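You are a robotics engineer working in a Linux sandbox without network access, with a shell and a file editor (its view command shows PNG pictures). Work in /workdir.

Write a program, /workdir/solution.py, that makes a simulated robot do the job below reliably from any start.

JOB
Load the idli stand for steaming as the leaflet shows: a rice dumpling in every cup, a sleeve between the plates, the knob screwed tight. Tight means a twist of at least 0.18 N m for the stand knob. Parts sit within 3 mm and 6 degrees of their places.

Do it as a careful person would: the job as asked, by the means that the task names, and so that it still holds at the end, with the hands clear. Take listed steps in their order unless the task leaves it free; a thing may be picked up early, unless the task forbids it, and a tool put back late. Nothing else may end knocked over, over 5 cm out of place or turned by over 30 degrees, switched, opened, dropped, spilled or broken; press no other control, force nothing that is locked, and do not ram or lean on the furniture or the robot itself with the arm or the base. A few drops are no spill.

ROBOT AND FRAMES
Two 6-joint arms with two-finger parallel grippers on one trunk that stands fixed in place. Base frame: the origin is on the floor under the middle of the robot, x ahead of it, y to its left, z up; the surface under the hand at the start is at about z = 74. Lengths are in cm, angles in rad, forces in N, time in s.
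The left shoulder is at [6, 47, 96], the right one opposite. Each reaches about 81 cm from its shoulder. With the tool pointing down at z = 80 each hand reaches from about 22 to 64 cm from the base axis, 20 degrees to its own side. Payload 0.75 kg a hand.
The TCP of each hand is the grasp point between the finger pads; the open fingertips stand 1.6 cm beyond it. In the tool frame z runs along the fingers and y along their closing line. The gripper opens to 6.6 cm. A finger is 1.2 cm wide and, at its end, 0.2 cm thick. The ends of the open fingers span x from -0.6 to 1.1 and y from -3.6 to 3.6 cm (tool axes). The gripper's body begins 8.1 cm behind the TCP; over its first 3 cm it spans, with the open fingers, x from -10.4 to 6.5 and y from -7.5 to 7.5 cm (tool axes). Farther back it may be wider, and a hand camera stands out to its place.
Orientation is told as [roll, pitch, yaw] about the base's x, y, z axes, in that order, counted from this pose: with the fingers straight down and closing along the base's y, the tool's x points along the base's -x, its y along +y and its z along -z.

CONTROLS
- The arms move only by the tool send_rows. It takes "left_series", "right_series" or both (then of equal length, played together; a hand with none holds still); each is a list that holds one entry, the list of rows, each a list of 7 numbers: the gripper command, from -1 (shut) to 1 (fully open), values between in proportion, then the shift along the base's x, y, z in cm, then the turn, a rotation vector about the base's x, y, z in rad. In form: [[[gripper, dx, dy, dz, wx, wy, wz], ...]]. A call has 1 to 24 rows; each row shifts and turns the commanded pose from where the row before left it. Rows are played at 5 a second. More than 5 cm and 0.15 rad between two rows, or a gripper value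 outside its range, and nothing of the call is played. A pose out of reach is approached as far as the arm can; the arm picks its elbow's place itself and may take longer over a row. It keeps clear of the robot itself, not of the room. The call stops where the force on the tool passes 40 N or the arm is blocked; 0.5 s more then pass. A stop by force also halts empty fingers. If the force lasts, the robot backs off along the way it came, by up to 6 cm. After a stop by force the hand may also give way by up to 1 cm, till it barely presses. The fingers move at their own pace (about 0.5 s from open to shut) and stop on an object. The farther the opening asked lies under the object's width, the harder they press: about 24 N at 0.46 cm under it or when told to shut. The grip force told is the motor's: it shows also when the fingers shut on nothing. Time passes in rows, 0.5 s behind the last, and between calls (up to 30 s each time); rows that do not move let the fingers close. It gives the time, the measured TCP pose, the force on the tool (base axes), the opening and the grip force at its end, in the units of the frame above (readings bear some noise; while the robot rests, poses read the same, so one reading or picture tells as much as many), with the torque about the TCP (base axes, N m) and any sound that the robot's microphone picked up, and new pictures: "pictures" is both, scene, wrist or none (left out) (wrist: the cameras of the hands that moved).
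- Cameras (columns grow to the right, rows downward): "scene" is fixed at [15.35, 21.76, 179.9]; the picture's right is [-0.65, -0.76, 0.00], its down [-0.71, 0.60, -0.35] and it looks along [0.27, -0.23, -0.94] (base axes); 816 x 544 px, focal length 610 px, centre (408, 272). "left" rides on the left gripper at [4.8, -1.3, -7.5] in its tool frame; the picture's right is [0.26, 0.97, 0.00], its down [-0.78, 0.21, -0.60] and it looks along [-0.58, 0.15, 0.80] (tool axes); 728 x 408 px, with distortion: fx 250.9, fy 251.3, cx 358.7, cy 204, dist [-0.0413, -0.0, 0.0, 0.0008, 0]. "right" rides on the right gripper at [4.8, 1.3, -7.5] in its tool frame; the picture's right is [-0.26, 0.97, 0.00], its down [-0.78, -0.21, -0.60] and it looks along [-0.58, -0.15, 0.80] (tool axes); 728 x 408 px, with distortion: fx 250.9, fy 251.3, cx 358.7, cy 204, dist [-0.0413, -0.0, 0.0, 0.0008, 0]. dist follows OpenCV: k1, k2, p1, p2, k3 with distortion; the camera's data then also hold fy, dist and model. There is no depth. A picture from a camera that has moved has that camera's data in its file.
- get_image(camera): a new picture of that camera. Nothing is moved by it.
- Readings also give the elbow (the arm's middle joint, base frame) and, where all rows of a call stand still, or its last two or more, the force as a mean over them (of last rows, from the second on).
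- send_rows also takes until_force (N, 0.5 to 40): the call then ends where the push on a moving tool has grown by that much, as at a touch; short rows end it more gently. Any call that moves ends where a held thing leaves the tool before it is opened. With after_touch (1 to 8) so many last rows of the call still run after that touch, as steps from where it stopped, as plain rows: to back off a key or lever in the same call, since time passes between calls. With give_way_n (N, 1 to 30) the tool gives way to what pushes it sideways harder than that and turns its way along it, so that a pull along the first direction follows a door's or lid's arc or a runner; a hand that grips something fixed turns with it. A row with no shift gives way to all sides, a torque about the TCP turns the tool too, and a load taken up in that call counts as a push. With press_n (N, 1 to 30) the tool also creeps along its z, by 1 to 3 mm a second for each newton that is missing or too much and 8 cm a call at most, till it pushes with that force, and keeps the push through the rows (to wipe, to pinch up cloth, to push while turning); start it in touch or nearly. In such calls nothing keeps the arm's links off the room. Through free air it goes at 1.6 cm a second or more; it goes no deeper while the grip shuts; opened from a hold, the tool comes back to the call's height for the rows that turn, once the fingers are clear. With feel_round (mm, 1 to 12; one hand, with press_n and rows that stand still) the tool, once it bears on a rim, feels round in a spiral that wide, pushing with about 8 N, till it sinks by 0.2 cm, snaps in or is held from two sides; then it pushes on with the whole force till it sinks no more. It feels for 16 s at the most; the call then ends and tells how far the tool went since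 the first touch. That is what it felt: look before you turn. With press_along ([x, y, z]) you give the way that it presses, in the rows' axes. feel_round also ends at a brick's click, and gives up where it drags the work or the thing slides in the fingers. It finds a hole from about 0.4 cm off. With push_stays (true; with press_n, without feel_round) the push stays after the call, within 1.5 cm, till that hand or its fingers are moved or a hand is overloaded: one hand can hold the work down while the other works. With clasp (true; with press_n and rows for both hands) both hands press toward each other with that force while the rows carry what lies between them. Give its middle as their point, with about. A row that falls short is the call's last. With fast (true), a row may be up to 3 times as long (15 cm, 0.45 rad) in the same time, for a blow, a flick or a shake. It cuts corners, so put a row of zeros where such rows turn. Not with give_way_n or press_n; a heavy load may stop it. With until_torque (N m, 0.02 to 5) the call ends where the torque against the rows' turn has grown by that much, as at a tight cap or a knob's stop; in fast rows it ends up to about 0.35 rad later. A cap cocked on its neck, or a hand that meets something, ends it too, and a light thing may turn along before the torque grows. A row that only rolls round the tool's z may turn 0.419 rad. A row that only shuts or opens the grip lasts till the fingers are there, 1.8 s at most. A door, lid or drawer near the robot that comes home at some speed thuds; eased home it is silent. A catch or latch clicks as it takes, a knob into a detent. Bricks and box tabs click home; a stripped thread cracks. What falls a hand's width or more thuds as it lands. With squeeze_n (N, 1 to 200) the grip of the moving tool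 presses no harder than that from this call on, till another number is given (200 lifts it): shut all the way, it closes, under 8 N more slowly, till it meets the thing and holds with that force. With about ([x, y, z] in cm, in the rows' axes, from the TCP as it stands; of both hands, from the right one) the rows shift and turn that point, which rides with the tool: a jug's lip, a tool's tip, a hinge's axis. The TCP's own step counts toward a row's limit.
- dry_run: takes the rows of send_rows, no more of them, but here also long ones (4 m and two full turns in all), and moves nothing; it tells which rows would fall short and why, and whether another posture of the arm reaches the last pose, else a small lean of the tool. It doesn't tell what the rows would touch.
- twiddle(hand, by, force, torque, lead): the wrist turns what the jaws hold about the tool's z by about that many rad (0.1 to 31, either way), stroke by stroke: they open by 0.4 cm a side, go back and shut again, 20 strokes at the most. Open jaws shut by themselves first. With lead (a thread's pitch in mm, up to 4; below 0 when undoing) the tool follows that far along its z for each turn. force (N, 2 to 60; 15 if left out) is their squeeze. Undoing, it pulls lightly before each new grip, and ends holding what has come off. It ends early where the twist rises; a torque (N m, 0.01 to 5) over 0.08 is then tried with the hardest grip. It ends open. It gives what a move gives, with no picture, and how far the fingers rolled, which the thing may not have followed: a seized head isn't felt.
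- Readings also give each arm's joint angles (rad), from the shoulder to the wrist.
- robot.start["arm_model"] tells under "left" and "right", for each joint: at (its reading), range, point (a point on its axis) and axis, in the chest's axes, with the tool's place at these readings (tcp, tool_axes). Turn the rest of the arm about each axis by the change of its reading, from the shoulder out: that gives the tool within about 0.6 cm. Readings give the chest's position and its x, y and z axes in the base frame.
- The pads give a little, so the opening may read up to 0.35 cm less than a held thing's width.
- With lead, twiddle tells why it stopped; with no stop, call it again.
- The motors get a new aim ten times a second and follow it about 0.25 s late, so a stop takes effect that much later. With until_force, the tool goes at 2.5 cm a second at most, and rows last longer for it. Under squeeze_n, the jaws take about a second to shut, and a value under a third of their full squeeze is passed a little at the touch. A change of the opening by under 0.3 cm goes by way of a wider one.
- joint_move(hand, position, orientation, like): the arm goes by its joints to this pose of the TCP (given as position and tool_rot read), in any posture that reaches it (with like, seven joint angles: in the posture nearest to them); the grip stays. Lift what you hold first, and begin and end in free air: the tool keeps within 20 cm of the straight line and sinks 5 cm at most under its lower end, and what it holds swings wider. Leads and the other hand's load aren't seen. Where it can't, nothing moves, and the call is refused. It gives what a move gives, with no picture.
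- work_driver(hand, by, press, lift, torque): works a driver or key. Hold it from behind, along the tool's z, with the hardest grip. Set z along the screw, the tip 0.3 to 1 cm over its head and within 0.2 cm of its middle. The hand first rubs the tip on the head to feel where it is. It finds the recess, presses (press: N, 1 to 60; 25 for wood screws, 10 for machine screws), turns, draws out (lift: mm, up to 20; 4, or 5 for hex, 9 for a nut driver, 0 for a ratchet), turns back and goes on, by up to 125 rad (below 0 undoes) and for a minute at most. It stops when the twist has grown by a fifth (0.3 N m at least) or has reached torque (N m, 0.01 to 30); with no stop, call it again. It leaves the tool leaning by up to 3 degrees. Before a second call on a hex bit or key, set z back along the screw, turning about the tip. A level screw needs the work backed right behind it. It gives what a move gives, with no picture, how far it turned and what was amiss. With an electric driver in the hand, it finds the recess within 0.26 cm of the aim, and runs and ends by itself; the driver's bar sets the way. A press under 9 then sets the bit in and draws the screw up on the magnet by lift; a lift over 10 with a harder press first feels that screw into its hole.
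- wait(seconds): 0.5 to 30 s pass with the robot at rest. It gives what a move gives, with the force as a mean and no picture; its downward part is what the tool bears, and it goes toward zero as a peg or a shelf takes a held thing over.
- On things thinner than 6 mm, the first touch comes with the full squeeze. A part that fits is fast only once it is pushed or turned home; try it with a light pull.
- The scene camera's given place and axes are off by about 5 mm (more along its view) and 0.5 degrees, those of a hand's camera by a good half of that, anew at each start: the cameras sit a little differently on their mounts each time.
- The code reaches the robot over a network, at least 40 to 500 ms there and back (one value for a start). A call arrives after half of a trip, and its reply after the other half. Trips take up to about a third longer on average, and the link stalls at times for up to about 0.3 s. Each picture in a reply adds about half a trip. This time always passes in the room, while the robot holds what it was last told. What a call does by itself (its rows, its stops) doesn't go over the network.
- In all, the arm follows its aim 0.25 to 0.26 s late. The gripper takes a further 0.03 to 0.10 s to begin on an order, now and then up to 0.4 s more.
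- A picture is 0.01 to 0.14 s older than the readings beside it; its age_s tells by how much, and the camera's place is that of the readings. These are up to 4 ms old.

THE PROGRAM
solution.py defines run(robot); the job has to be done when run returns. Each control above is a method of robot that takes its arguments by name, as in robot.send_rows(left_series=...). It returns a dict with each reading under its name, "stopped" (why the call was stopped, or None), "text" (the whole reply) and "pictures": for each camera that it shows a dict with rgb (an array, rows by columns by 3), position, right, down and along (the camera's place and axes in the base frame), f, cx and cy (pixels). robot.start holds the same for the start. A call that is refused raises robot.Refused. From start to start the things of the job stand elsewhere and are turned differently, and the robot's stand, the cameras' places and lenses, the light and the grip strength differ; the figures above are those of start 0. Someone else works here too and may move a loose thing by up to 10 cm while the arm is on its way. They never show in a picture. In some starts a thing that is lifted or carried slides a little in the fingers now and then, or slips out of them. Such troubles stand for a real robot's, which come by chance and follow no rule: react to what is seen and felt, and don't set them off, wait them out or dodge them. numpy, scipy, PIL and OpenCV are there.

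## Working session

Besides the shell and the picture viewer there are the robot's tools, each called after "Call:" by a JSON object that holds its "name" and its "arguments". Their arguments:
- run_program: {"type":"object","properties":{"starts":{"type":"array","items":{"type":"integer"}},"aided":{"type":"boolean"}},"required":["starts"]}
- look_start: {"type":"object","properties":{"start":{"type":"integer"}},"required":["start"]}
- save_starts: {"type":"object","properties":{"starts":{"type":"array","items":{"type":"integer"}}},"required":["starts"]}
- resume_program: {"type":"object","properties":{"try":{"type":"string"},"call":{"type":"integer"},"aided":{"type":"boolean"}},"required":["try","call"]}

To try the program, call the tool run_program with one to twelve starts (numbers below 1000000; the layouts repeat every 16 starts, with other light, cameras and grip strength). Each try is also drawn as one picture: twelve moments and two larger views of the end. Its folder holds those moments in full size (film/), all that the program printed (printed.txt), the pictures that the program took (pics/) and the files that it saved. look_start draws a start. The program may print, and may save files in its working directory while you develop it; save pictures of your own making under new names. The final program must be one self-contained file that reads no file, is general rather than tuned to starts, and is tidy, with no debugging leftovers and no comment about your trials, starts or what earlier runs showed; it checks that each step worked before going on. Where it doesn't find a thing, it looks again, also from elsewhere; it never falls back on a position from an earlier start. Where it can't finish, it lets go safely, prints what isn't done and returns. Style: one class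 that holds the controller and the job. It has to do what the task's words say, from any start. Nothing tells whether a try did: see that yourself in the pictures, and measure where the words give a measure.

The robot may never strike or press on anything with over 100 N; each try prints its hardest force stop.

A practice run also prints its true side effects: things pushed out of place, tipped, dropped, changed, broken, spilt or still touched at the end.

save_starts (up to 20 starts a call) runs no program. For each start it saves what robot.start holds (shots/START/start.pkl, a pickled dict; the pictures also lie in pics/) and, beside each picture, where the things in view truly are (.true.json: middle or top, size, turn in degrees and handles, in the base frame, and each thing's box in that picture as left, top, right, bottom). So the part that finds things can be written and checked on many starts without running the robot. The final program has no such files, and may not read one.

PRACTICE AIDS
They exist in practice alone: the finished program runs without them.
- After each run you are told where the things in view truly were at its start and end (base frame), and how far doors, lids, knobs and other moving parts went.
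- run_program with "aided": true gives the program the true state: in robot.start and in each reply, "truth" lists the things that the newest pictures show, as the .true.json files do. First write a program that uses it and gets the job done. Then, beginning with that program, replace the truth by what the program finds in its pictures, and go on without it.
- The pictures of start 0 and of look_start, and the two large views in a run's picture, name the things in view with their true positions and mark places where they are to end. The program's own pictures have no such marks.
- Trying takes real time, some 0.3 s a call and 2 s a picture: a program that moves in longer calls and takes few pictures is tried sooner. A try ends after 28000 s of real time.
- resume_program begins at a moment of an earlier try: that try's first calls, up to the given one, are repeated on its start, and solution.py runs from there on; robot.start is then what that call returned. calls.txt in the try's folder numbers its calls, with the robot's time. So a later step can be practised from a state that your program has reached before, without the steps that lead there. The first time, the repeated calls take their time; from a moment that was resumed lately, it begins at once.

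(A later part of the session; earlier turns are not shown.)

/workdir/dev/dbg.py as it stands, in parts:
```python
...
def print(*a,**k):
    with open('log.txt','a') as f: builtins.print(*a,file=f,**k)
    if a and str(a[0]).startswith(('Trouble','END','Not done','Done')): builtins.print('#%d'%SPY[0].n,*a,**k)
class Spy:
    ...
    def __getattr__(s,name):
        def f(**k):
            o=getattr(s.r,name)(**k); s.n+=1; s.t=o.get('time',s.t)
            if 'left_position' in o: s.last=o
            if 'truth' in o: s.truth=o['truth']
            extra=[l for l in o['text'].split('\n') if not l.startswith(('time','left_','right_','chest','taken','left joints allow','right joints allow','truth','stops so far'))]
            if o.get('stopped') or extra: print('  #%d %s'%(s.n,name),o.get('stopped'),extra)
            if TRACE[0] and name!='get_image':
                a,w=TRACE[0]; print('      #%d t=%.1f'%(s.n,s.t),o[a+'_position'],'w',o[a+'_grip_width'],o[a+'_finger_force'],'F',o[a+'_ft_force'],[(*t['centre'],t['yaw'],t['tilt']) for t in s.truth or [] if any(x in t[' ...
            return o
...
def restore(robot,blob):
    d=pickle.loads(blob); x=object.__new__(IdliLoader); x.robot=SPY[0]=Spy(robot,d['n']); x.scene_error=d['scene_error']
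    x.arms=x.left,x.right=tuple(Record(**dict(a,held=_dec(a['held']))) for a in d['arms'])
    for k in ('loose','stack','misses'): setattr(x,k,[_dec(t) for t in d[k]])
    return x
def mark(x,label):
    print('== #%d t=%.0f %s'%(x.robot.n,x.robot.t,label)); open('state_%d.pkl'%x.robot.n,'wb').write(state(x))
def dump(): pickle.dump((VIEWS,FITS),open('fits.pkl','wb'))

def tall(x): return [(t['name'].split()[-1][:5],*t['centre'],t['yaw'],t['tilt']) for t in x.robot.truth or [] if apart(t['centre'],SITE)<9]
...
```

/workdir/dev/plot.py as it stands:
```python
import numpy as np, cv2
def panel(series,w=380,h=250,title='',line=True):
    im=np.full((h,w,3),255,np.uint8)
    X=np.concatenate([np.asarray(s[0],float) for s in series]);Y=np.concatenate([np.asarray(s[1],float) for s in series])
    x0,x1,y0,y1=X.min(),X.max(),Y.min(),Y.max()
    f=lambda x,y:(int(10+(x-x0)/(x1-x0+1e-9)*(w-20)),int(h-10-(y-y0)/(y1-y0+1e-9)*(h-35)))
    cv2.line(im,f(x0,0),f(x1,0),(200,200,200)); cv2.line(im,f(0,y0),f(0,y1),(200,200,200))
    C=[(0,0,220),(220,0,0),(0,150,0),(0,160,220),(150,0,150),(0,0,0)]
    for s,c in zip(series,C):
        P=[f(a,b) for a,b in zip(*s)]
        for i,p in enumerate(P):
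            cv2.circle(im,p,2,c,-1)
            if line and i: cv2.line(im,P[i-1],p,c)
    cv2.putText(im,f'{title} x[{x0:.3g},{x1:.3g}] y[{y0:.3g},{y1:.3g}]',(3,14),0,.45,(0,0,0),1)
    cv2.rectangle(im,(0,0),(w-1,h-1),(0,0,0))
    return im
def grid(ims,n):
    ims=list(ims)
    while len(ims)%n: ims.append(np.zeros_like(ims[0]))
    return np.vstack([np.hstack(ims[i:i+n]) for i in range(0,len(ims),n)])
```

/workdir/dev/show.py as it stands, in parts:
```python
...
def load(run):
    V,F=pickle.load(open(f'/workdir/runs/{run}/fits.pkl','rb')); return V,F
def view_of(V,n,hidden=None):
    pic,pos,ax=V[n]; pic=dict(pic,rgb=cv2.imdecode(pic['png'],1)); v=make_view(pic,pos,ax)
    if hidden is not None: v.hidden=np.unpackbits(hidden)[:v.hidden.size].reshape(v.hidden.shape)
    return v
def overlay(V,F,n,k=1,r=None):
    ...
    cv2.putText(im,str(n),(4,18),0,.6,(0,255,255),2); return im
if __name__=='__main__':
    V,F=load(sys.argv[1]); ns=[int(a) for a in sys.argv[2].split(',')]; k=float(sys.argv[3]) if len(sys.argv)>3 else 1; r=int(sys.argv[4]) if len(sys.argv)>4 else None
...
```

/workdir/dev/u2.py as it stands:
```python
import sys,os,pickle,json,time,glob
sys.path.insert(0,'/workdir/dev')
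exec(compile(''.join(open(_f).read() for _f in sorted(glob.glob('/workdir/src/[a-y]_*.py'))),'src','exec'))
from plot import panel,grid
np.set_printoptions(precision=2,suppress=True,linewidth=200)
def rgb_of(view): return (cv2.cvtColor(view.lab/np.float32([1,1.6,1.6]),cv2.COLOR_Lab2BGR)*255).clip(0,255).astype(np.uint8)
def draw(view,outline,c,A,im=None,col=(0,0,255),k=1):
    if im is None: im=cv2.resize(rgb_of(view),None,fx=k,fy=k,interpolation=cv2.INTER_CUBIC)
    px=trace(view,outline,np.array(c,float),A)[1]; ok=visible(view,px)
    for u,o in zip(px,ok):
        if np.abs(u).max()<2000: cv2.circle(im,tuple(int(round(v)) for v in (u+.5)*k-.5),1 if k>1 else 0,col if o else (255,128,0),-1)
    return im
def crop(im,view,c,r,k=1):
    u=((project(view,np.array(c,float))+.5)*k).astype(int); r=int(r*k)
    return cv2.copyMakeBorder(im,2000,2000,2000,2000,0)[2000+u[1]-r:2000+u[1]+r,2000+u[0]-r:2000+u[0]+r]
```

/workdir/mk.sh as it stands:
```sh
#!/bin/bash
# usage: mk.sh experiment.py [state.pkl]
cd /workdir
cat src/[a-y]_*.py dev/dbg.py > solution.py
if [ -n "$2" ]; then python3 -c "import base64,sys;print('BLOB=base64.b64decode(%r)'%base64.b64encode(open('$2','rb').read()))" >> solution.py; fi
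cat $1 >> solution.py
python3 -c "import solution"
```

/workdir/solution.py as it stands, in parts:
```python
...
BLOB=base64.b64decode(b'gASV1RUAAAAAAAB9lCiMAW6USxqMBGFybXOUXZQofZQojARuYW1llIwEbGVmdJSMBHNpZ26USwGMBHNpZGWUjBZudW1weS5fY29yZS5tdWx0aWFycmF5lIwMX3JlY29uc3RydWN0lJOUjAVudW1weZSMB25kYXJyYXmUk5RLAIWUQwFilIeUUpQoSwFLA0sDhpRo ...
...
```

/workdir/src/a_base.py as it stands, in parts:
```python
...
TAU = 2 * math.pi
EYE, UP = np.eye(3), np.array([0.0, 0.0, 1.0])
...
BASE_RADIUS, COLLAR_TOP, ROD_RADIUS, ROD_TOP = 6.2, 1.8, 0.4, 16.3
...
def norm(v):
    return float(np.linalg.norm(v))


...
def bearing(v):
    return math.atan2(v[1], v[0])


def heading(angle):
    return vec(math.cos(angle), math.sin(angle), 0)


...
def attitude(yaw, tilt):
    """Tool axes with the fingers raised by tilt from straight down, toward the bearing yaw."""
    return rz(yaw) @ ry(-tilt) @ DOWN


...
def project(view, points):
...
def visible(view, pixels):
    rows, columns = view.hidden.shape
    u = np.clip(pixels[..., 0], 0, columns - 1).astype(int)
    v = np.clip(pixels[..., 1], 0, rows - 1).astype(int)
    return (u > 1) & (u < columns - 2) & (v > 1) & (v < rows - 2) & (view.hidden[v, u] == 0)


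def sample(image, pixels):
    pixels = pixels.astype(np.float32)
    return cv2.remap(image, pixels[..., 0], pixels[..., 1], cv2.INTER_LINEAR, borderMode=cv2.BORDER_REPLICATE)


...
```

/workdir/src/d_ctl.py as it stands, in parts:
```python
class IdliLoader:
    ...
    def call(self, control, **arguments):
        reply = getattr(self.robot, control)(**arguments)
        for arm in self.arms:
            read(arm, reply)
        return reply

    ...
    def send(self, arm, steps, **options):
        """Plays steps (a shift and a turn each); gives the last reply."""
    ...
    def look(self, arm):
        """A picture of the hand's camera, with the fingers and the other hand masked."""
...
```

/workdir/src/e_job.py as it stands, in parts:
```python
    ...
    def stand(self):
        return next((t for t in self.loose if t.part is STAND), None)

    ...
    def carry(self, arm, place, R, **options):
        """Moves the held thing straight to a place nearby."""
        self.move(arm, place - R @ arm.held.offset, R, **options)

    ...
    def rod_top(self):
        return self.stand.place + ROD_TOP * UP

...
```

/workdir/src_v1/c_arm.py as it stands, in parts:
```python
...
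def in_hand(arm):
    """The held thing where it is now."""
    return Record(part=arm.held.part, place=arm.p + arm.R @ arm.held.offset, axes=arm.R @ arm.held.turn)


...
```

View /workdir/runs/018_start4/film.png

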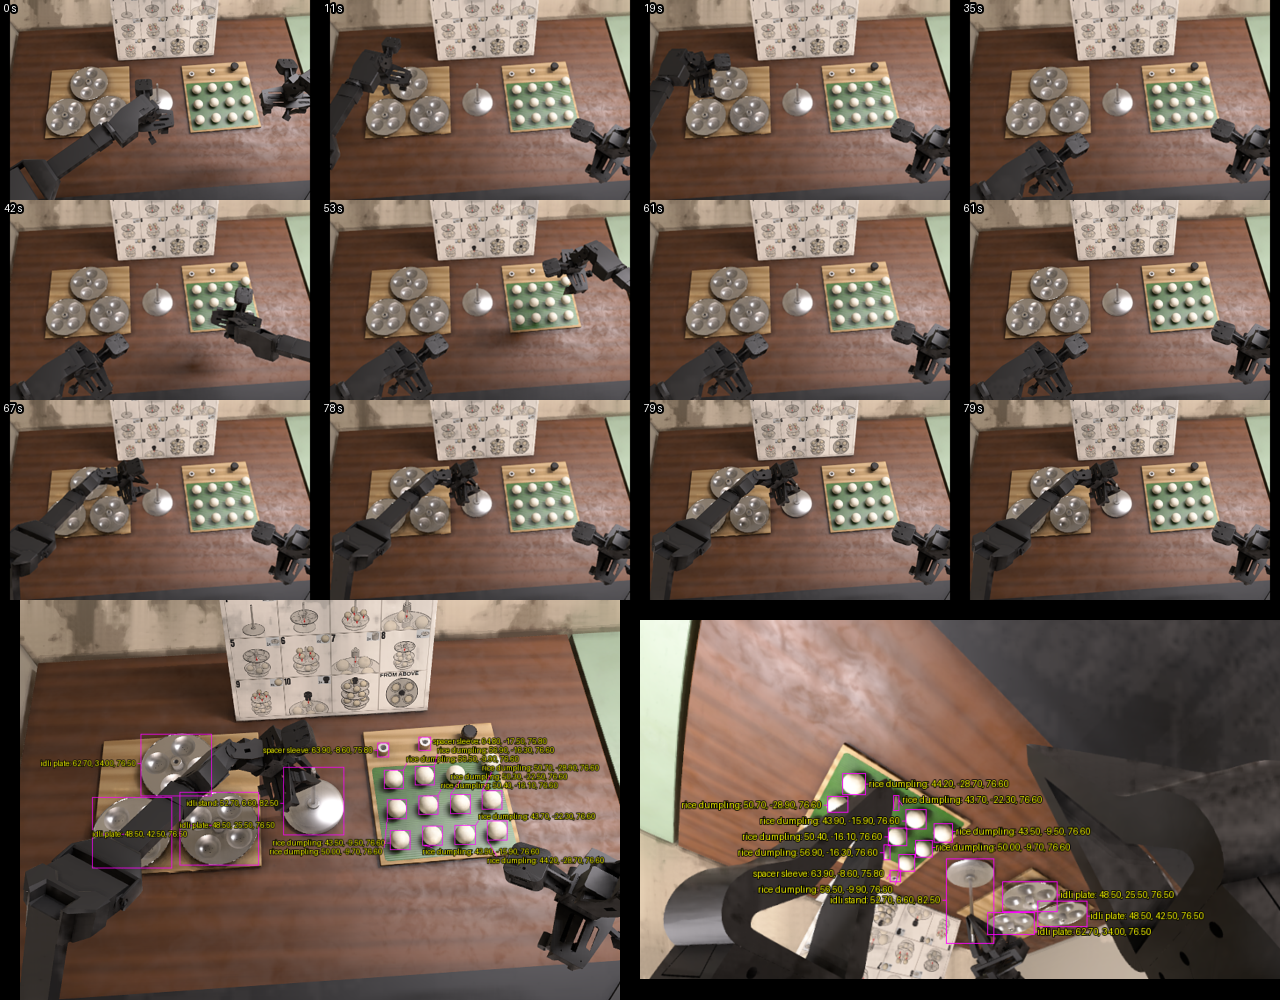

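```bash
cd /workdir && awk '/== #84|== #8[0-9] /,/== #11[0-9]/' runs/017_start3/l.txt | cut -c1-240 | head -30; echo; awk '/== #238/,/== #34/' runs/017_start3/l.txt | cut -c1-300; python3 dev/show.py 017_start3 270,273,281,285 1
```

```text
== #238 t=398 add_plate
    #242 plate [48.91 35.36 74.93] ('d', [0.12, 0.06, -0.06], 'q 0.87 seen 0.70', [0.2, 0.2, 62.0])
   took plate [49.03 35.42 74.87] yaw -96 tilt 40 w 2.02 [(48.5, 35.5, 79.2, 107.0, 1)]
  #248 send_rows stopped in row 10 (left hand): the held thing left the tool; the commanded pose is now the measured one ['stopped in row 10 (left hand): the held thing left the tool; the commanded pose is now the measured one']
T [('stand', 30.8, -2.0, 82.2, -82.0, 0), ('plate', 30.9, -2.0, 77.4, 67.0, 0), ('sleev', 30.8, -2.0, 79.9, 156.0, 0), ('dumpl', 26.6, -3.4, 77.7, 171.0, 0), ('dumpl', 35.4, -0.3, 77.7, -74.0, 0)]
Trouble: the left arm was stopped.
== #248 t=415 recover
    #256 plate [31.43 -2.   75.8 ] ('d', [-0.13, -0.1, -0.18], 'q 0.81 seen 1.00', [0.5, 0.3, 21.6])
    #258 plate [31.43 -2.   80.8 ] None
    #258 plate [31.43 -2.   75.8 ] ('d', [-0.11, -0.09, -0.15], 'q 0.82 seen 0.60', [0.2, -0.3, 22.0])
    #258 plate [31.43 -2.   75.8 ] ('d', [-0.11, -0.09, -0.15], 'q 0.82 seen 0.60', [0.2, -0.3, 22.0])
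    #258 dumpling [35.5  -0.41 75.9 ] ('d', [0.32, 0.05, 0.06], 'q 0.71 seen 1.00', [-0.0, 0.0, 0.0])
    #258 dumpling [29.64  2.08 75.9 ] ('d', [0.01, 0.01, 0.05], 'q 0.83 seen 1.00', [-0.0, -0.0, 0.0])
    #258 dumpling [33.01 -6.27 75.9 ] ('d', [0.16, -0.06, 0.05], 'q 0.77 seen 1.00', [0.0, -0.0, 0.0])
    #258 dumpling [27.15 -3.78 75.9 ] ('d', [-0.19, 0.24, 0.07], 'q 0.80 seen 1.00', [-0.0, -0.0, 0.0])
    #258 sleeve [31.32 -2.09 78.85] ('d', [-0.11, -0.04, -0.07], 'q 0.68 seen 1.00', [0.0, -0.1, -0.0])
T [('stand', 30.8, -2.0, 82.2, -82.0, 0), ('plate', 30.9, -2.0, 77.4, 67.0, 0), ('sleev', 30.8, -2.0, 79.9, 156.0, 0), ('dumpl', 26.6, -3.4, 77.7, 171.0, 0), ('dumpl', 35.4, -0.3, 77.7, -74.0, 0)]
== #258 t=429 add_plate
    #262 plate [48.98 35.48 74.99] ('d', [0.12, 0.09, -0.1], 'q 0.84 seen 0.72', [0.2, 0.3, 62.0])
   took plate [49.1  35.57 74.89] yaw -95 tilt 40 w 2.03 [(48.7, 35.5, 79.3, 107.0, 0)]
    #270 plate [31.5  -2.11 93.07] ('d', [-0.02, -0.05, 0.02], 'q 0.79 seen 0.46', [0.0, 0.3, 66.6])
    #273 plate [31.31 -2.09 92.08] ('d', [0.06, 0.13, -0.06], 'q 0.62 seen 0.83', [-0.5, -1.0, 68.2])
    #273 rod [31.32 -2.09 90.3 ] ('d', [0.0, 0.0, 0.0], 'q 3.84 seen 0.00', [0.0, 0.0, 0.0])
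    #276 plate [31.29 -2.1  92.19] ('d', [0.07, -0.04, -0.08], 'q 0.57 seen 0.95', [-1.1, -0.3, 67.3])
    #276 rod [31.32 -2.09 90.3 ] ('d', [-0.12, -0.0, 0.0], 'q 3.98 seen 0.00', [0.0, 0.0, 0.0])
   misalignment [-0.15 -0.18  0.  ] true [array([-0.2,  0. ])]
    #281 plate [31.3  -2.42 92.77] None
    #285 plate [31.04 -2.29 92.22] None
    #288 plate [31.03 -2.28 92.25] None
    #291 plate [31.02 -2.31 92.32] None
    #294 plate [31.02 -2.31 92.36] None
T [('stand', 30.8, -2.1, 82.2, -82.0, 0), ('plate', 30.9, -2.1, 77.4, 67.0, 0), ('plate', 30.7, -2.1, 94.1, 113.0, 6), ('sleev', 30.8, -2.1, 79.9, 156.0, 0), ('dumpl', 26.6, -3.5, 77.7, 171.0, 0), ('dumpl', 35.4, -0.3, 77.7, -74.0, 0)]
Trouble: the rod's end is not to be seen from two sides.
== #294 t=506 recover
    #310 plate [31.14 -2.28 75.8 ] ('d', [0.19, 0.09, -0.18], 'q 0.81 seen 1.00', [0.5, 0.3, 21.7])
    #312 plate [31.14 -2.28 80.8 ] None
    #312 plate [31.14 -2.28 75.8 ] ('d', [0.21, 0.1, -0.13], 'q 0.81 seen 0.56', [0.2, -0.3, 22.0])
    #312 plate [31.14 -2.28 75.8 ] ('d', [0.21, 0.1, -0.12], 'q 0.81 seen 0.56', [0.2, -0.3, 22.0])
    #312 dumpling [35.52 -0.51 75.92] ('d', [0.34, 0.06, 0.06], 'q 0.71 seen 1.00', [-0.0, 0.0, 0.0])
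    #312 dumpling [29.66  1.98 75.92] ('d', [0.03, 0.03, 0.04], 'q 0.80 seen 1.00', [-0.0, -0.0, 0.0])
    #312 dumpling [33.03 -6.36 75.92] ('d', [0.14, -0.04, 0.07], 'q 0.83 seen 1.00', [-0.0, -0.0, 0.0])
    #312 dumpling [27.17 -3.87 75.92] ('d', [-0.17, 0.24, 0.07], 'q 0.80 seen 1.00', [-0.0, -0.0, 0.0])
    #312 sleeve [31.35 -2.19 78.87] ('d', [-0.1, -0.04, -0.07], 'q 0.68 seen 1.00', [0.0, -0.1, -0.0])
T [('stand', 30.8, -2.1, 82.2, -82.0, 0), ('plate', 30.9, -2.1, 77.4, 67.0, 0), ('sleev', 30.8, -2.1, 79.9, 156.0, 0), ('dumpl', 26.6, -3.5, 77.7, 171.0, 0), ('dumpl', 35.4, -0.3, 77.7, -74.0, 0)]
== #312 t=536 add_plate
    #316 plate [30. 22. 74.] ('d', [0.09, -0.28, 0.0], 'q 0.78 seen 0.71', [0.0, -0.3, 21.1])
   took plate [30.09 21.72 74.  ] yaw 44 tilt 40 w 1.99 [(29.8, 21.6, 78.7, 66.0, 1)]
    #324 plate [31.63 -2.19 92.98] ('d', [-0.01, -0.01, -0.01], 'q 0.80 seen 0.45', [-0.1, -0.7, -112.3])
    #327 plate [31.34 -2.07 92.1 ] ('d', [0.08, 0.16, -0.07], 'q 0.61 seen 0.85', [0.6, 0.1, -112.0])
    #327 rod [31.35 -2.19 90.3 ] ('d', [-0.01, 0.02, 0.0], 'q 3.95 seen 0.00', [0.0, 0.0, 0.0])
    #330 plate [31.41 -2.07 92.23] ('d', [0.08, -0.14, -0.03], 'q 0.60 seen 0.87', [0.1, 0.1, -112.8])
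    #330 rod [31.35 -2.19 90.3 ] ('d', [-0.12, -0.0, 0.0], 'q 3.66 seen 0.00', [0.0, 0.0, 0.0])
   misalignment [-0.27 -0.33  0.  ] true [array([-0.3, -0.1])]
    #341 plate [31.14 -2.4  80.8 ] ('d', [0.09, 0.04, -0.11], 'q 0.70 seen 0.96', [-0.1, -0.2, 67.4])
    #341 plate [31.14 -2.4  80.8 ] ('d', [0.08, 0.04, -0.11], 'q 0.70 seen 0.96', [-0.1, -0.2, 67.3])
    #341 plate [31.14 -2.4  80.8 ] ('d', [0.09, 0.04, -0.11], 'q 0.70 seen 0.96', [-0.1, -0.2, 67.3])
    #341 dumpling [32.96  1.79 80.94] None
    #341 dumpling [35.37 -4.09 80.94] None
    #341 dumpling [27.07 -0.63 80.94] None
    #341 dumpling [29.49 -6.51 80.94] None
    #341 sleeve [31.22 -2.36 83.89] None
T [('stand', 30.9, -2.3, 82.2, -82.0, 0), ('plate', 30.9, -2.2, 77.4, 67.0, 0), ('plate', 30.9, -2.2, 82.4, -68.0, 0), ('sleev', 30.8, -2.3, 79.9, 156.0, 0), ('dumpl', 26.6, -3.6, 77.7, 171.0, 0), ('dumpl', 35.4, -0.5, 77.7, -74.0, 0)]
== #341 t=595 add_dumpling
```

View /workdir/dev/a.png

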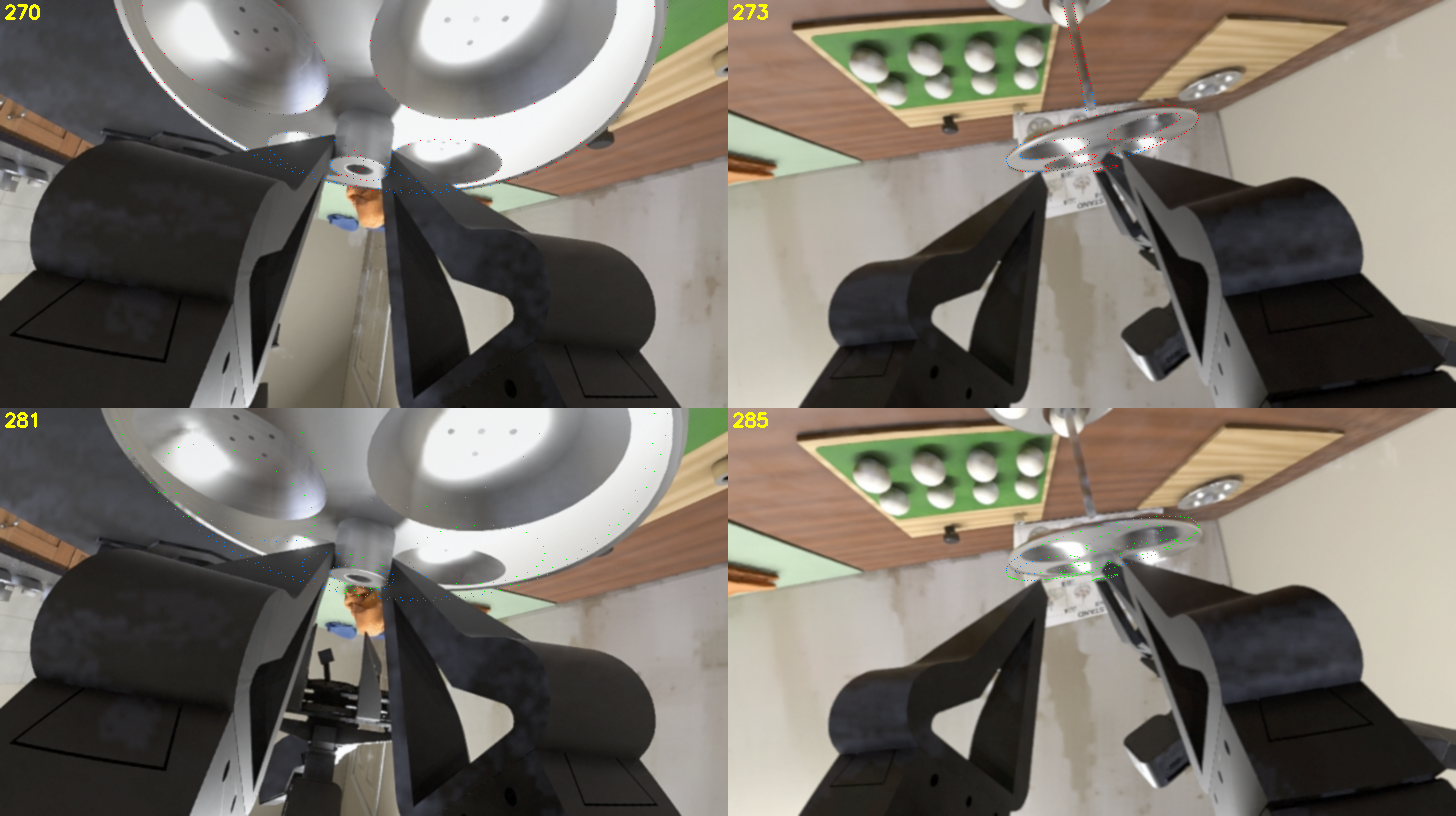

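```bash
cd /workdir && cat dev/u2.py | head -30; cat > dev/rod4.py <<'EOF'
import sys; sys.path.insert(0,'/workdir/dev')
from show import *
from scipy.ndimage import map_coordinates
def cases(runs):
    for run in runs:
        V,F=load(run)
        for i,f in enumerate(F):
            if f[1]=='rod': yield run,f[0],view_of(V,f[0],f[4]),f[2]-ROD_TOP*UP,f[5],F[i-1]
def locate_rod2(view, foot, low, dbg=None):
    side, pitch = heading(bearing(foot - view.position) + TAU / 4), 0.025
    depths, across = np.arange(0.2, min(ROD_TOP - low - 0.2, 8), 0.1), np.arange(-80, 81) * pitch
    pixels = project(view, foot + (ROD_TOP - depths)[:, None, None] * UP + across[:, None] * side)
    pixel = norm(foot + ROD_TOP * UP - view.position) / view.focal[0] / pitch
    strip = cv2.blur(sample(view.lab, pixels), (1, 5))
    slope = np.linalg.norm(gaussian_filter1d(strip, 0.5 * pixel, axis=1, order=1), axis=2) * pixel
    seen = visible(view, pixels)
    edges = seen * slope / (slope + gaussian_filter1d(slope, 3 * pixel, axis=1) + 0.5)
    offsets, leans = np.arange(-52, 53) * pitch, np.arange(-6, 7) * 0.005
    middle = offsets[:, None, None] + leans[:, None] * depths
    radius = np.where(depths < THREAD, THREAD_RADIUS, ROD_RADIUS)
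    rows=np.broadcast_to(np.arange(len(depths)), middle.shape)
    def along(image, s): return map_coordinates(image, [rows, (middle + s * radius - across[0]) / pitch], order=1).sum(2)
    both = [along(edges, s) / np.maximum(along(seen*1.0, s), 15) for s in (-1, 1)]
    scores = np.sqrt(both[0]*both[1])*(1-0.02*(leans/0.02)**2)
    o, l = np.unravel_index(np.argmax(scores), scores.shape)
    if dbg is not None: dbg.update(strip=strip,edges=edges,scores=scores,line=(middle[o,l]-across[0])/pitch,radius=radius/pitch,second=scores[np.abs(offsets-offsets[o])>0.25].max(),both=(both[0][o,l],both[1][o,l]),seen=seen)
    return offsets[o],leans[l],scores[o,l]
THREAD,THREAD_RADIUS=1.3,0.35
if __name__=='__main__':
    ims=[]
    for run,n,v,foot,low,prev in cases(sys.argv[1].split(',')):
        d={}; o,l,s=locate_rod2(v,foot,low,d)
        im=cv2.cvtColor((d['strip']/np.float32([1,1.6,1.6])).astype(np.float32),cv2.COLOR_Lab2BGR); im=(255*np.clip(im,0,1)**.8).astype(np.uint8); im[~d['seen']]//=3
        im=cv2.resize(im,None,fx=1,fy=2); im=cv2.copyMakeBorder(im,28,160-im.shape[0],0,3,0)
        for k in range(0,len(d['line']),4):
            for sg in (-1,1): im[28+2*k,int(round(d['line'][k]+sg*d['radius'][k]))]=(0,0,255)
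        cv2.putText(im,'%s %d %s'%(run[-1],n,prev[1][0]),(0,11),0,.4,(0,255,255)); cv2.putText(im,'%.2f/%.2f l%.3f'%(s,d['second'],l),(0,24),0,.4,(0,255,255)); ims.append(im)
    ims=ims[int(sys.argv[2]):][:60]; print(len(ims)); cv2.imwrite('dev/a.png',grid(ims,10))
EOF
python3 dev/rod4.py 017_start1,017_start3,017_start6 0
```

```text
import sys,os,pickle,json,time,glob
sys.path.insert(0,'/workdir/dev')
exec(compile(''.join(open(_f).read() for _f in sorted(glob.glob('/workdir/src/[a-y]_*.py'))),'src','exec'))
from plot import panel,grid
np.set_printoptions(precision=2,suppress=True,linewidth=200)
def rgb_of(view): return (cv2.cvtColor(view.lab/np.float32([1,1.6,1.6]),cv2.COLOR_Lab2BGR)*255).clip(0,255).astype(np.uint8)
def draw(view,outline,c,A,im=None,col=(0,0,255),k=1):
    if im is None: im=cv2.resize(rgb_of(view),None,fx=k,fy=k,interpolation=cv2.INTER_CUBIC)
    px=trace(view,outline,np.array(c,float),A)[1]; ok=visible(view,px)
    for u,o in zip(px,ok):
        if np.abs(u).max()<2000: cv2.circle(im,tuple(int(round(v)) for v in (u+.5)*k-.5),1 if k>1 else 0,col if o else (255,128,0),-1)
    return im
def crop(im,view,c,r,k=1):
    u=((project(view,np.array(c,float))+.5)*k).astype(int); r=int(r*k)
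    return cv2.copyMakeBorder(im,2000,2000,2000,2000,0)[2000+u[1]-r:2000+u[1]+r,2000+u[0]-r:2000+u[0]+r]
60
```

View /workdir/dev/a.png

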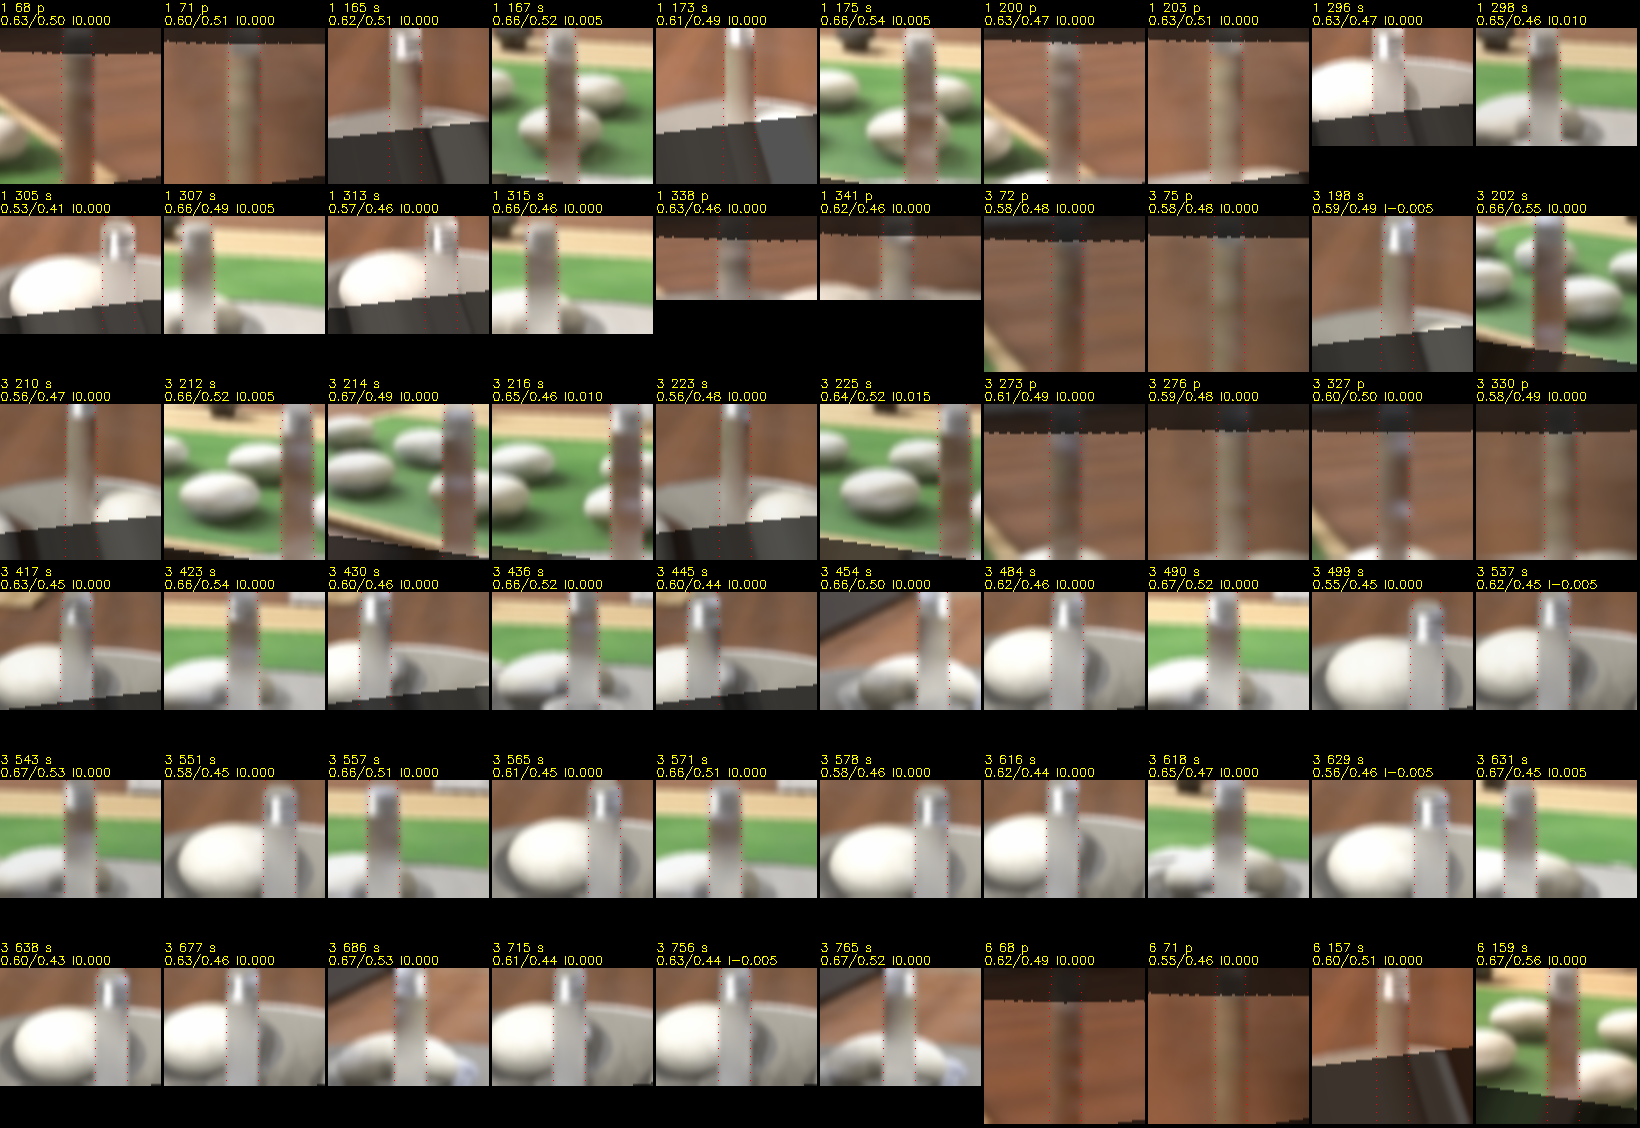

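```bash
cd /workdir && cat > dev/pl1.py <<'EOF'
import sys; sys.path.insert(0,'/workdir/dev')
from show import *
ims=[]
for run,n in [('017_start3',273),('017_start3',276),('017_start3',327),('017_start1',200),('017_start6',187),('017_start6',190)]:
    V,F=load(run); f=[f for f in F if f[0]==n and f[1]=='plate'][0]; v=view_of(V,n,f[4])
    im=cv2.resize(rgb_of(v),None,fx=3.4,fy=3.4,interpolation=cv2.INTER_CUBIC); im=(255*(im/255.)**.8).astype(np.uint8)
    draw(v,plate_outline,f[3][0],f[3][1],im,k=3.4); c=crop(im,v,f[3][0]+UP,120,3.4); ims.append(c[230:590].copy())
    print(n,v.position-f[3][0])
cv2.imwrite('dev/a.png',grid(ims,2))
EOF
python3 dev/pl1.py
```

```text
273 [-19.56  -8.03   5.2 ]
276 [  0.43 -20.73   5.59]
327 [-19.63  -8.11   5.48]
200 [-18.52  -8.34   4.77]
187 [-18.54  -7.54   5.25]
190 [  0.96 -19.95   5.81]
```

View /workdir/dev/a.png

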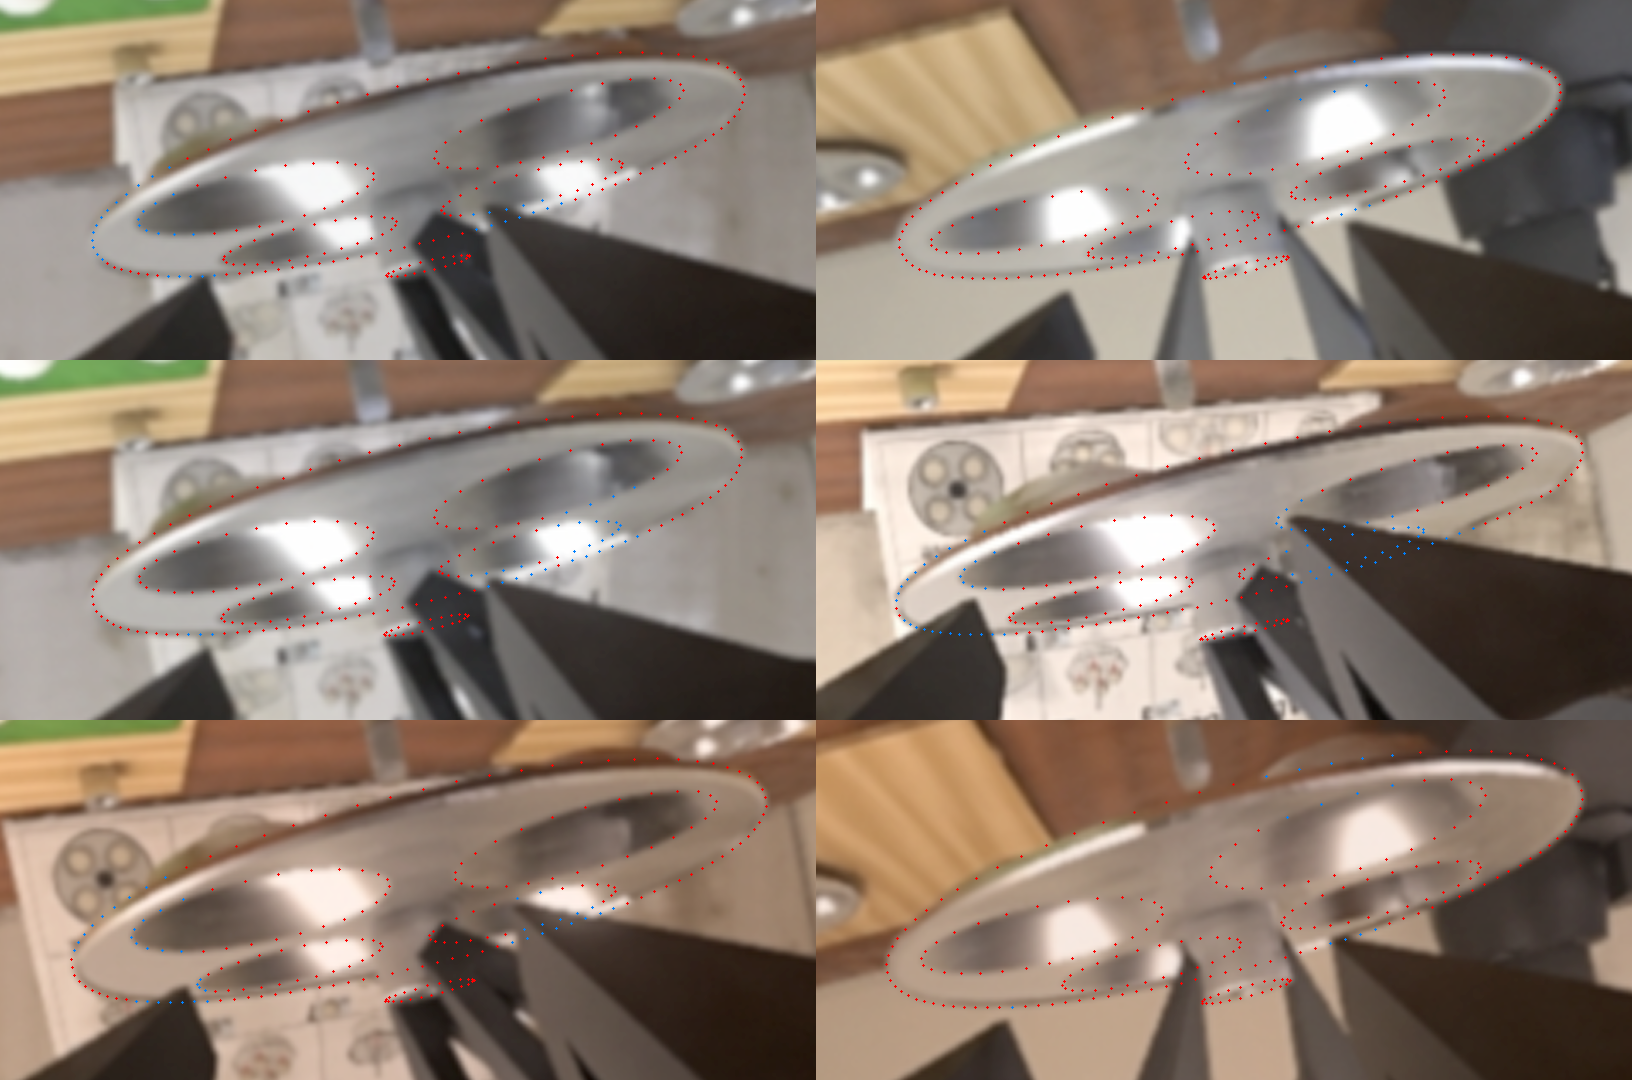

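```bash
cd /workdir && tail -22 runs/017_start1/log.txt | cut -c1-250; python3 - <<'EOF'
import sys; sys.path.insert(0,'dev')
from show import *
V,F=load('017_start1'); ns=[f[0] for f in F if f[1]=='knob']; print(ns)
ims=[overlay(V,F,n,4,55) for n in ns[:2]]
a=overlay(V,F,ns[-1],2); 
top=np.hstack(ims); top=cv2.copyMakeBorder(top,0,0,0,a.shape[1]-top.shape[1],0)
cv2.imwrite('dev/a.png',np.vstack([top,a]))
EOF
```

```text
    #396 dumpling [ 43.21 -19.83  74.9 ] ('d', [-0.05, -0.03, 0.11], 'q 0.99 seen 1.00', [-0.0, 0.0, -0.0])
   took dumpling [ 43.16 -19.86  75.01] yaw 81 tilt 12 w 3.61 [(43.4, -19.7, 79.5, -122.0, 1)]
    #404 dumpling [31.89 -6.32 89.95] ('d', [-0.02, -0.02, -0.04], 'q 0.90 seen 0.70', [0.2, -0.2, -13.8])
    #404 plate [30.65 -1.88 85.8 ] ('d', [0.02, -0.05, 0.0], 'q 0.83 seen 0.33', [0.1, 0.1, 15.9])
    #404 plate [30.65 -1.88 85.8 ] ('d', [0.02, -0.05, 0.0], 'q 0.83 seen 0.33', [0.1, 0.1, 15.9])
    #409 plate [30.67 -1.93 85.8 ] ('d', [0.03, 0.04, -0.07], 'q 0.83 seen 0.62', [0.2, 0.1, 15.9])
    #409 plate [30.67 -1.93 85.8 ] ('d', [0.03, 0.04, -0.07], 'q 0.83 seen 0.62', [0.2, 0.1, 15.9])
    #409 dumpling [29.47  2.43 85.98] ('d', [-0.06, -0.06, 0.02], 'q 0.86 seen 1.00', [-0.0, -0.0, 0.0])
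    #409 dumpling [35.03 -0.66 85.98] ('d', [-0.01, -0.07, 0.03], 'q 0.80 seen 1.00', [0.0, -0.0, 0.0])
    #409 dumpling [26.38 -3.13 85.98] ('d', [-0.09, -0.1, 0.07], 'q 0.93 seen 1.00', [0.0, -0.0, 0.0])
    #409 dumpling [31.94 -6.22 85.98] ('d', [-0.08, 0.07, 0.04], 'q 0.83 seen 1.00', [-0.0, -0.0, 0.0])
T [('stand', 30.7, -1.9, 82.2, -107.0, 0), ('plate', 30.7, -2.0, 77.4, 62.0, 0), ('dumpl', 29.3, 2.3, 87.7, 46.0, 0), ('dumpl', 35.0, -0.7, 87.7, 79.0, 0), ('dumpl', 26.3, -3.2, 87.7, -160.0, 0), ('dumpl', 31.9, -6.1, 87.7, -136.0, 0), ('sleev', 30.8
== #409 t=757 add_knob
    #412 knob [ 64.1  -18.63  74.73] ('d', [-0.03, -0.07, -0.03], 'q 0.62 seen 1.00', [0.0, -0.0, 0.0])
   took knob [ 64.06 -18.7   74.7 ] yaw 26 tilt 25 w 3.04 [(64.1, -18.2, 78.7, 88.0, 1)]
    #428 knob [ 30. -22.  74.] ('d', [0.03, 0.15, -0.21], 'q 0.51 seen 1.00', [-0.1, -0.1, -0.0])
   took knob [ 30.03 -21.85  73.79] yaw 0 tilt 0 w 3.04 [(30.3, -21.8, 78.8, -163.0, 0)]
    #436 knob [30.69 -1.79 91.37] ('d', [-0.04, -0.01, 0.08], 'q 0.52 seen 0.66', [-0.1, 0.7, 15.2])
    #436 plate [30.7  -1.89 85.8 ] ('d', [-0.03, -0.01, 0.01], 'q 0.83 seen 0.45', [0.3, 0.2, 16.0])
    #436 plate [30.7  -1.89 85.8 ] ('d', [-0.06, 0.06, -0.14], 'q 0.62 seen 0.44', [0.4, 0.2, 16.1])
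T [('stand', 30.7, -1.9, 82.2, -107.0, 0), ('plate', 30.7, -2.0, 77.4, 62.0, 0), ('dumpl', 29.3, 2.3, 87.7, 46.0, 0), ('dumpl', 35.0, -0.7, 87.7, 79.0, 0), ('dumpl', 26.3, -3.2, 87.7, -160.0, 0), ('dumpl', 31.9, -6.1, 87.7, -136.0, 0), ('sleev', 30.8
== #436 t=803 end
[412, 428, 436]
```

View /workdir/dev/a.png

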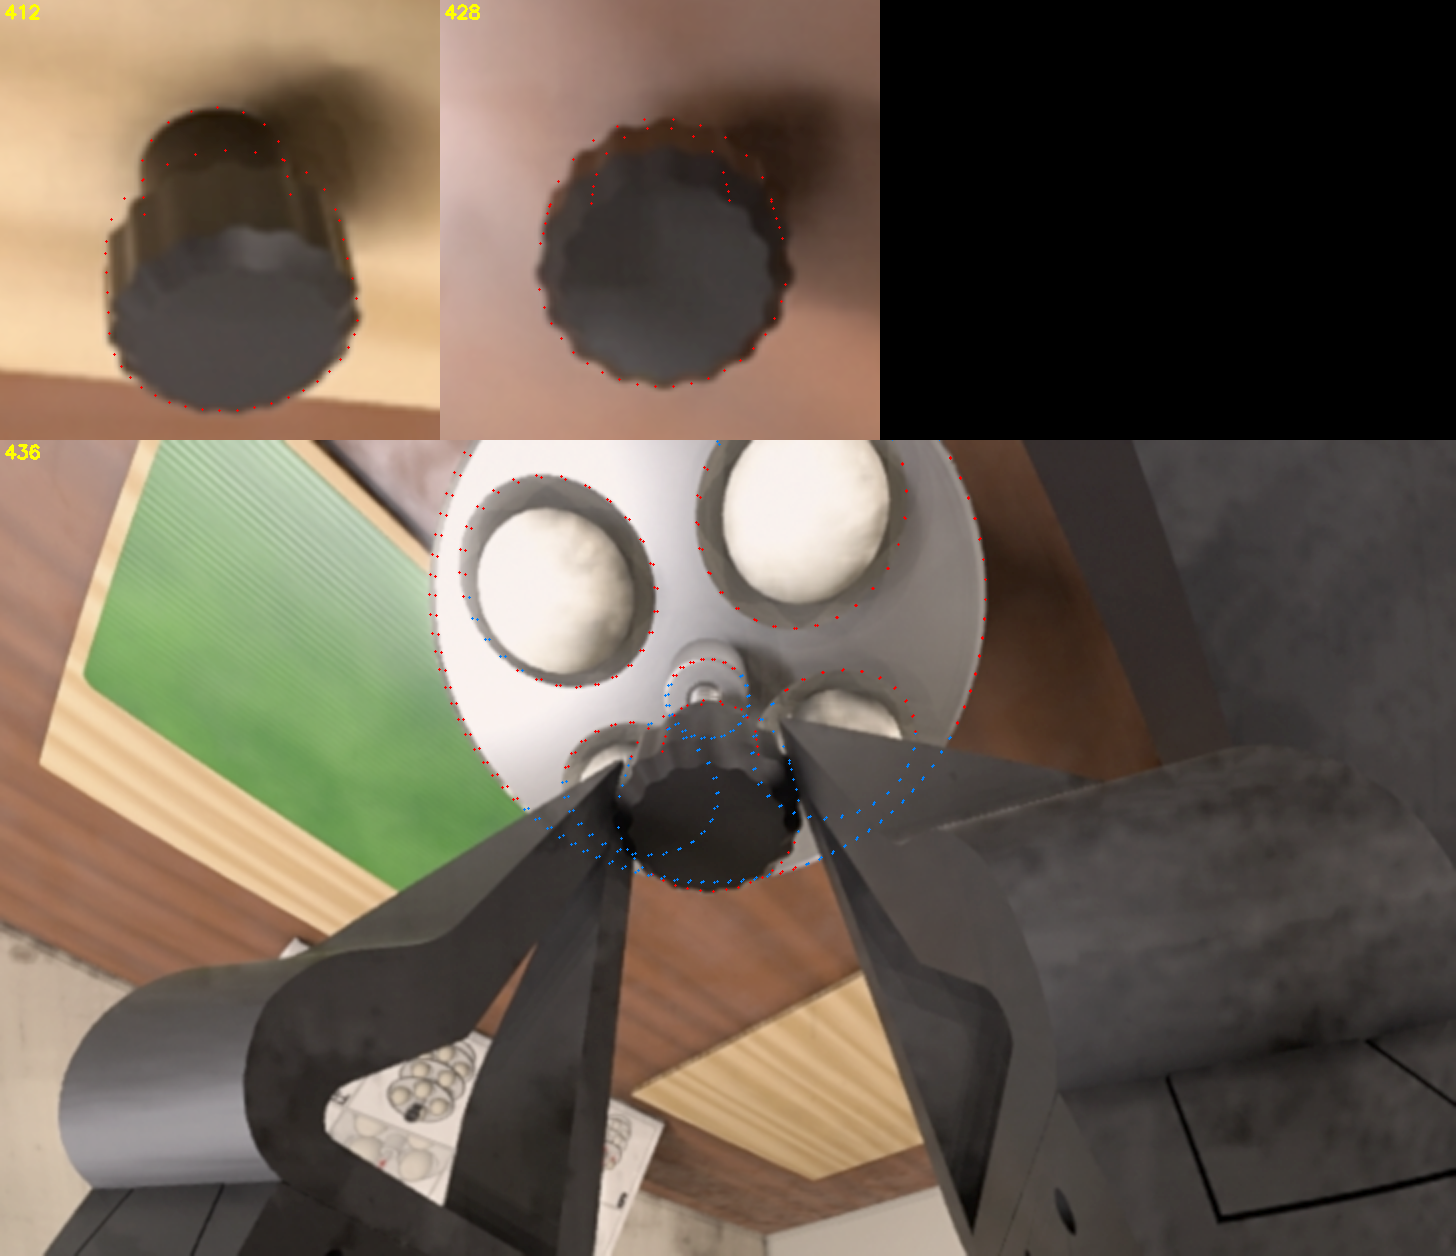

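```bash
cd /workdir && cat > dev/e11.py <<'EOF'
def run(robot):
    x=restore(robot,BLOB); L,R=x.arms; VERBOSE[0]=2; arm=R
    x.stack.pop()
    def T(l): print(l,'#%d t=%.1f'%(x.robot.n,x.robot.last['time']),'p',arm.p,'q5 %.2f'%arm.q[5],'w',arm.width,'F',x.robot.last['right_ft_force'],'M',x.robot.last['right_torque'],[t for t in tall(x) if t[0] in('knob','stand','plate')])
    try:
        A=attitude(bearing(x.stand.place - arm.shoulder), 0)
        x.look(arm); T('start')
        x.carry(arm,x.rod_top()+0.6*UP,A,speed=2.0,within=0.1); T('over')
        for h in (0.2,-0.2,-0.6,-1.0):
            x.carry(arm,x.rod_top()+h*UP,A,speed=1.5,learn=False); T('down %.1f %s'%(h,in_hand(arm).place))
        x.look(arm)
        for k in range(2):
            x.send(arm,[[0,0,0,*(arm.R[:,2]*0.3)]]*4); T('roll')
        mark(x,'rolled')
        for k in range(5):
            o=x.call('twiddle',hand='right',by=12.6,force=15,lead=1.25); T('twiddle'); x.look(arm); T('')
            if k==0: print(o['text'])
    except Exception as e: print('END',[f.name for f in traceback.extract_tb(e.__traceback__)],repr(e))
    dump()
EOF
./mk.sh dev/e11.py runs/017_start1/state_436.pkl
```

```text
(no output)
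```

Call:
{"name": "resume_program", "arguments": {"try": "017_start1", "call": 436, "aided": true}}

```text
start 1: the program ran to its end; ended at 1176 s after 20 calls; force stops 0; side effects: is plate2 is still touched; picture: runs/019_start1/film.png
truly, at the start (base frame, cm): idli stand middle [54.2, 16.6, 82.2], turned -86.0 degrees; idli plate middle [48.5, 52.5, 76.5], turned 90.0 degrees; rice dumpling middle [44.0, -0.4, 76.6], turned 88.0 degrees; rice dumpling middle [44.0, -6.8, 76.6], turned 138.0 degrees; rice dumpling middle [43.4, -13.2, 76.6], turned -172.0 degrees; rice dumpling middle [43.5, -19.6, 76.6], turned -122.0 degrees; spacer sleeve middle [63.1, -3.8, 75.8], turned -91.0 degrees; idli plate middle [48.5, 35.5, 76.5], turned 107.0 degrees; rice dumpling middle [50.4, -1.0, 76.6], turned 108.0 degrees; rice dumpling middle [50.5, -7.4, 76.6], turned 158.0 degrees; rice dumpling middle [49.9, -13.8, 76.6], turned -152.0 degrees; rice dumpling middle [51.3, -21.8, 76.6], turned 31.0 degrees; spacer sleeve middle [64.7, -9.7, 75.8], turned 88.0 degrees; idli plate middle [62.7, 44.0, 76.5], turned 124.0 degrees; rice dumpling middle [56.9, -1.6, 76.6], turned 128.0 degrees; rice dumpling middle [57.0, -8.0, 76.6], turned 178.0 degrees
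truly, at the end (base frame, cm): idli stand middle [29.4, -2.4, 82.2], turned -133.0 degrees; idli plate middle [29.4, -2.5, 77.4], turned 35.0 degrees; rice dumpling middle [33.0, 0.3, 87.6], turned -11.0 degrees; rice dumpling middle [32.6, -6.1, 87.7], turned 11.0 degrees; rice dumpling middle [26.3, 1.1, 87.7], turned 150.0 degrees; rice dumpling middle [25.8, -5.6, 87.7], turned -178.0 degrees; idli plate middle [29.4, -2.4, 82.4], turned 77.0 degrees; rice dumpling middle [31.6, -6.3, 82.7], turned -173.0 degrees; rice dumpling middle [25.6, -4.9, 82.7], turned -157.0 degrees; rice dumpling middle [33.0, -0.1, 82.7], turned 25.0 degrees; idli plate middle [29.4, -2.5, 87.4], turned -6.0 degrees; stand knob middle [29.4, -2.4, 90.9], turned 27.0 degrees; dumpling board middle [54.1, -10.8, 74.4], turned -92.0 degrees
```

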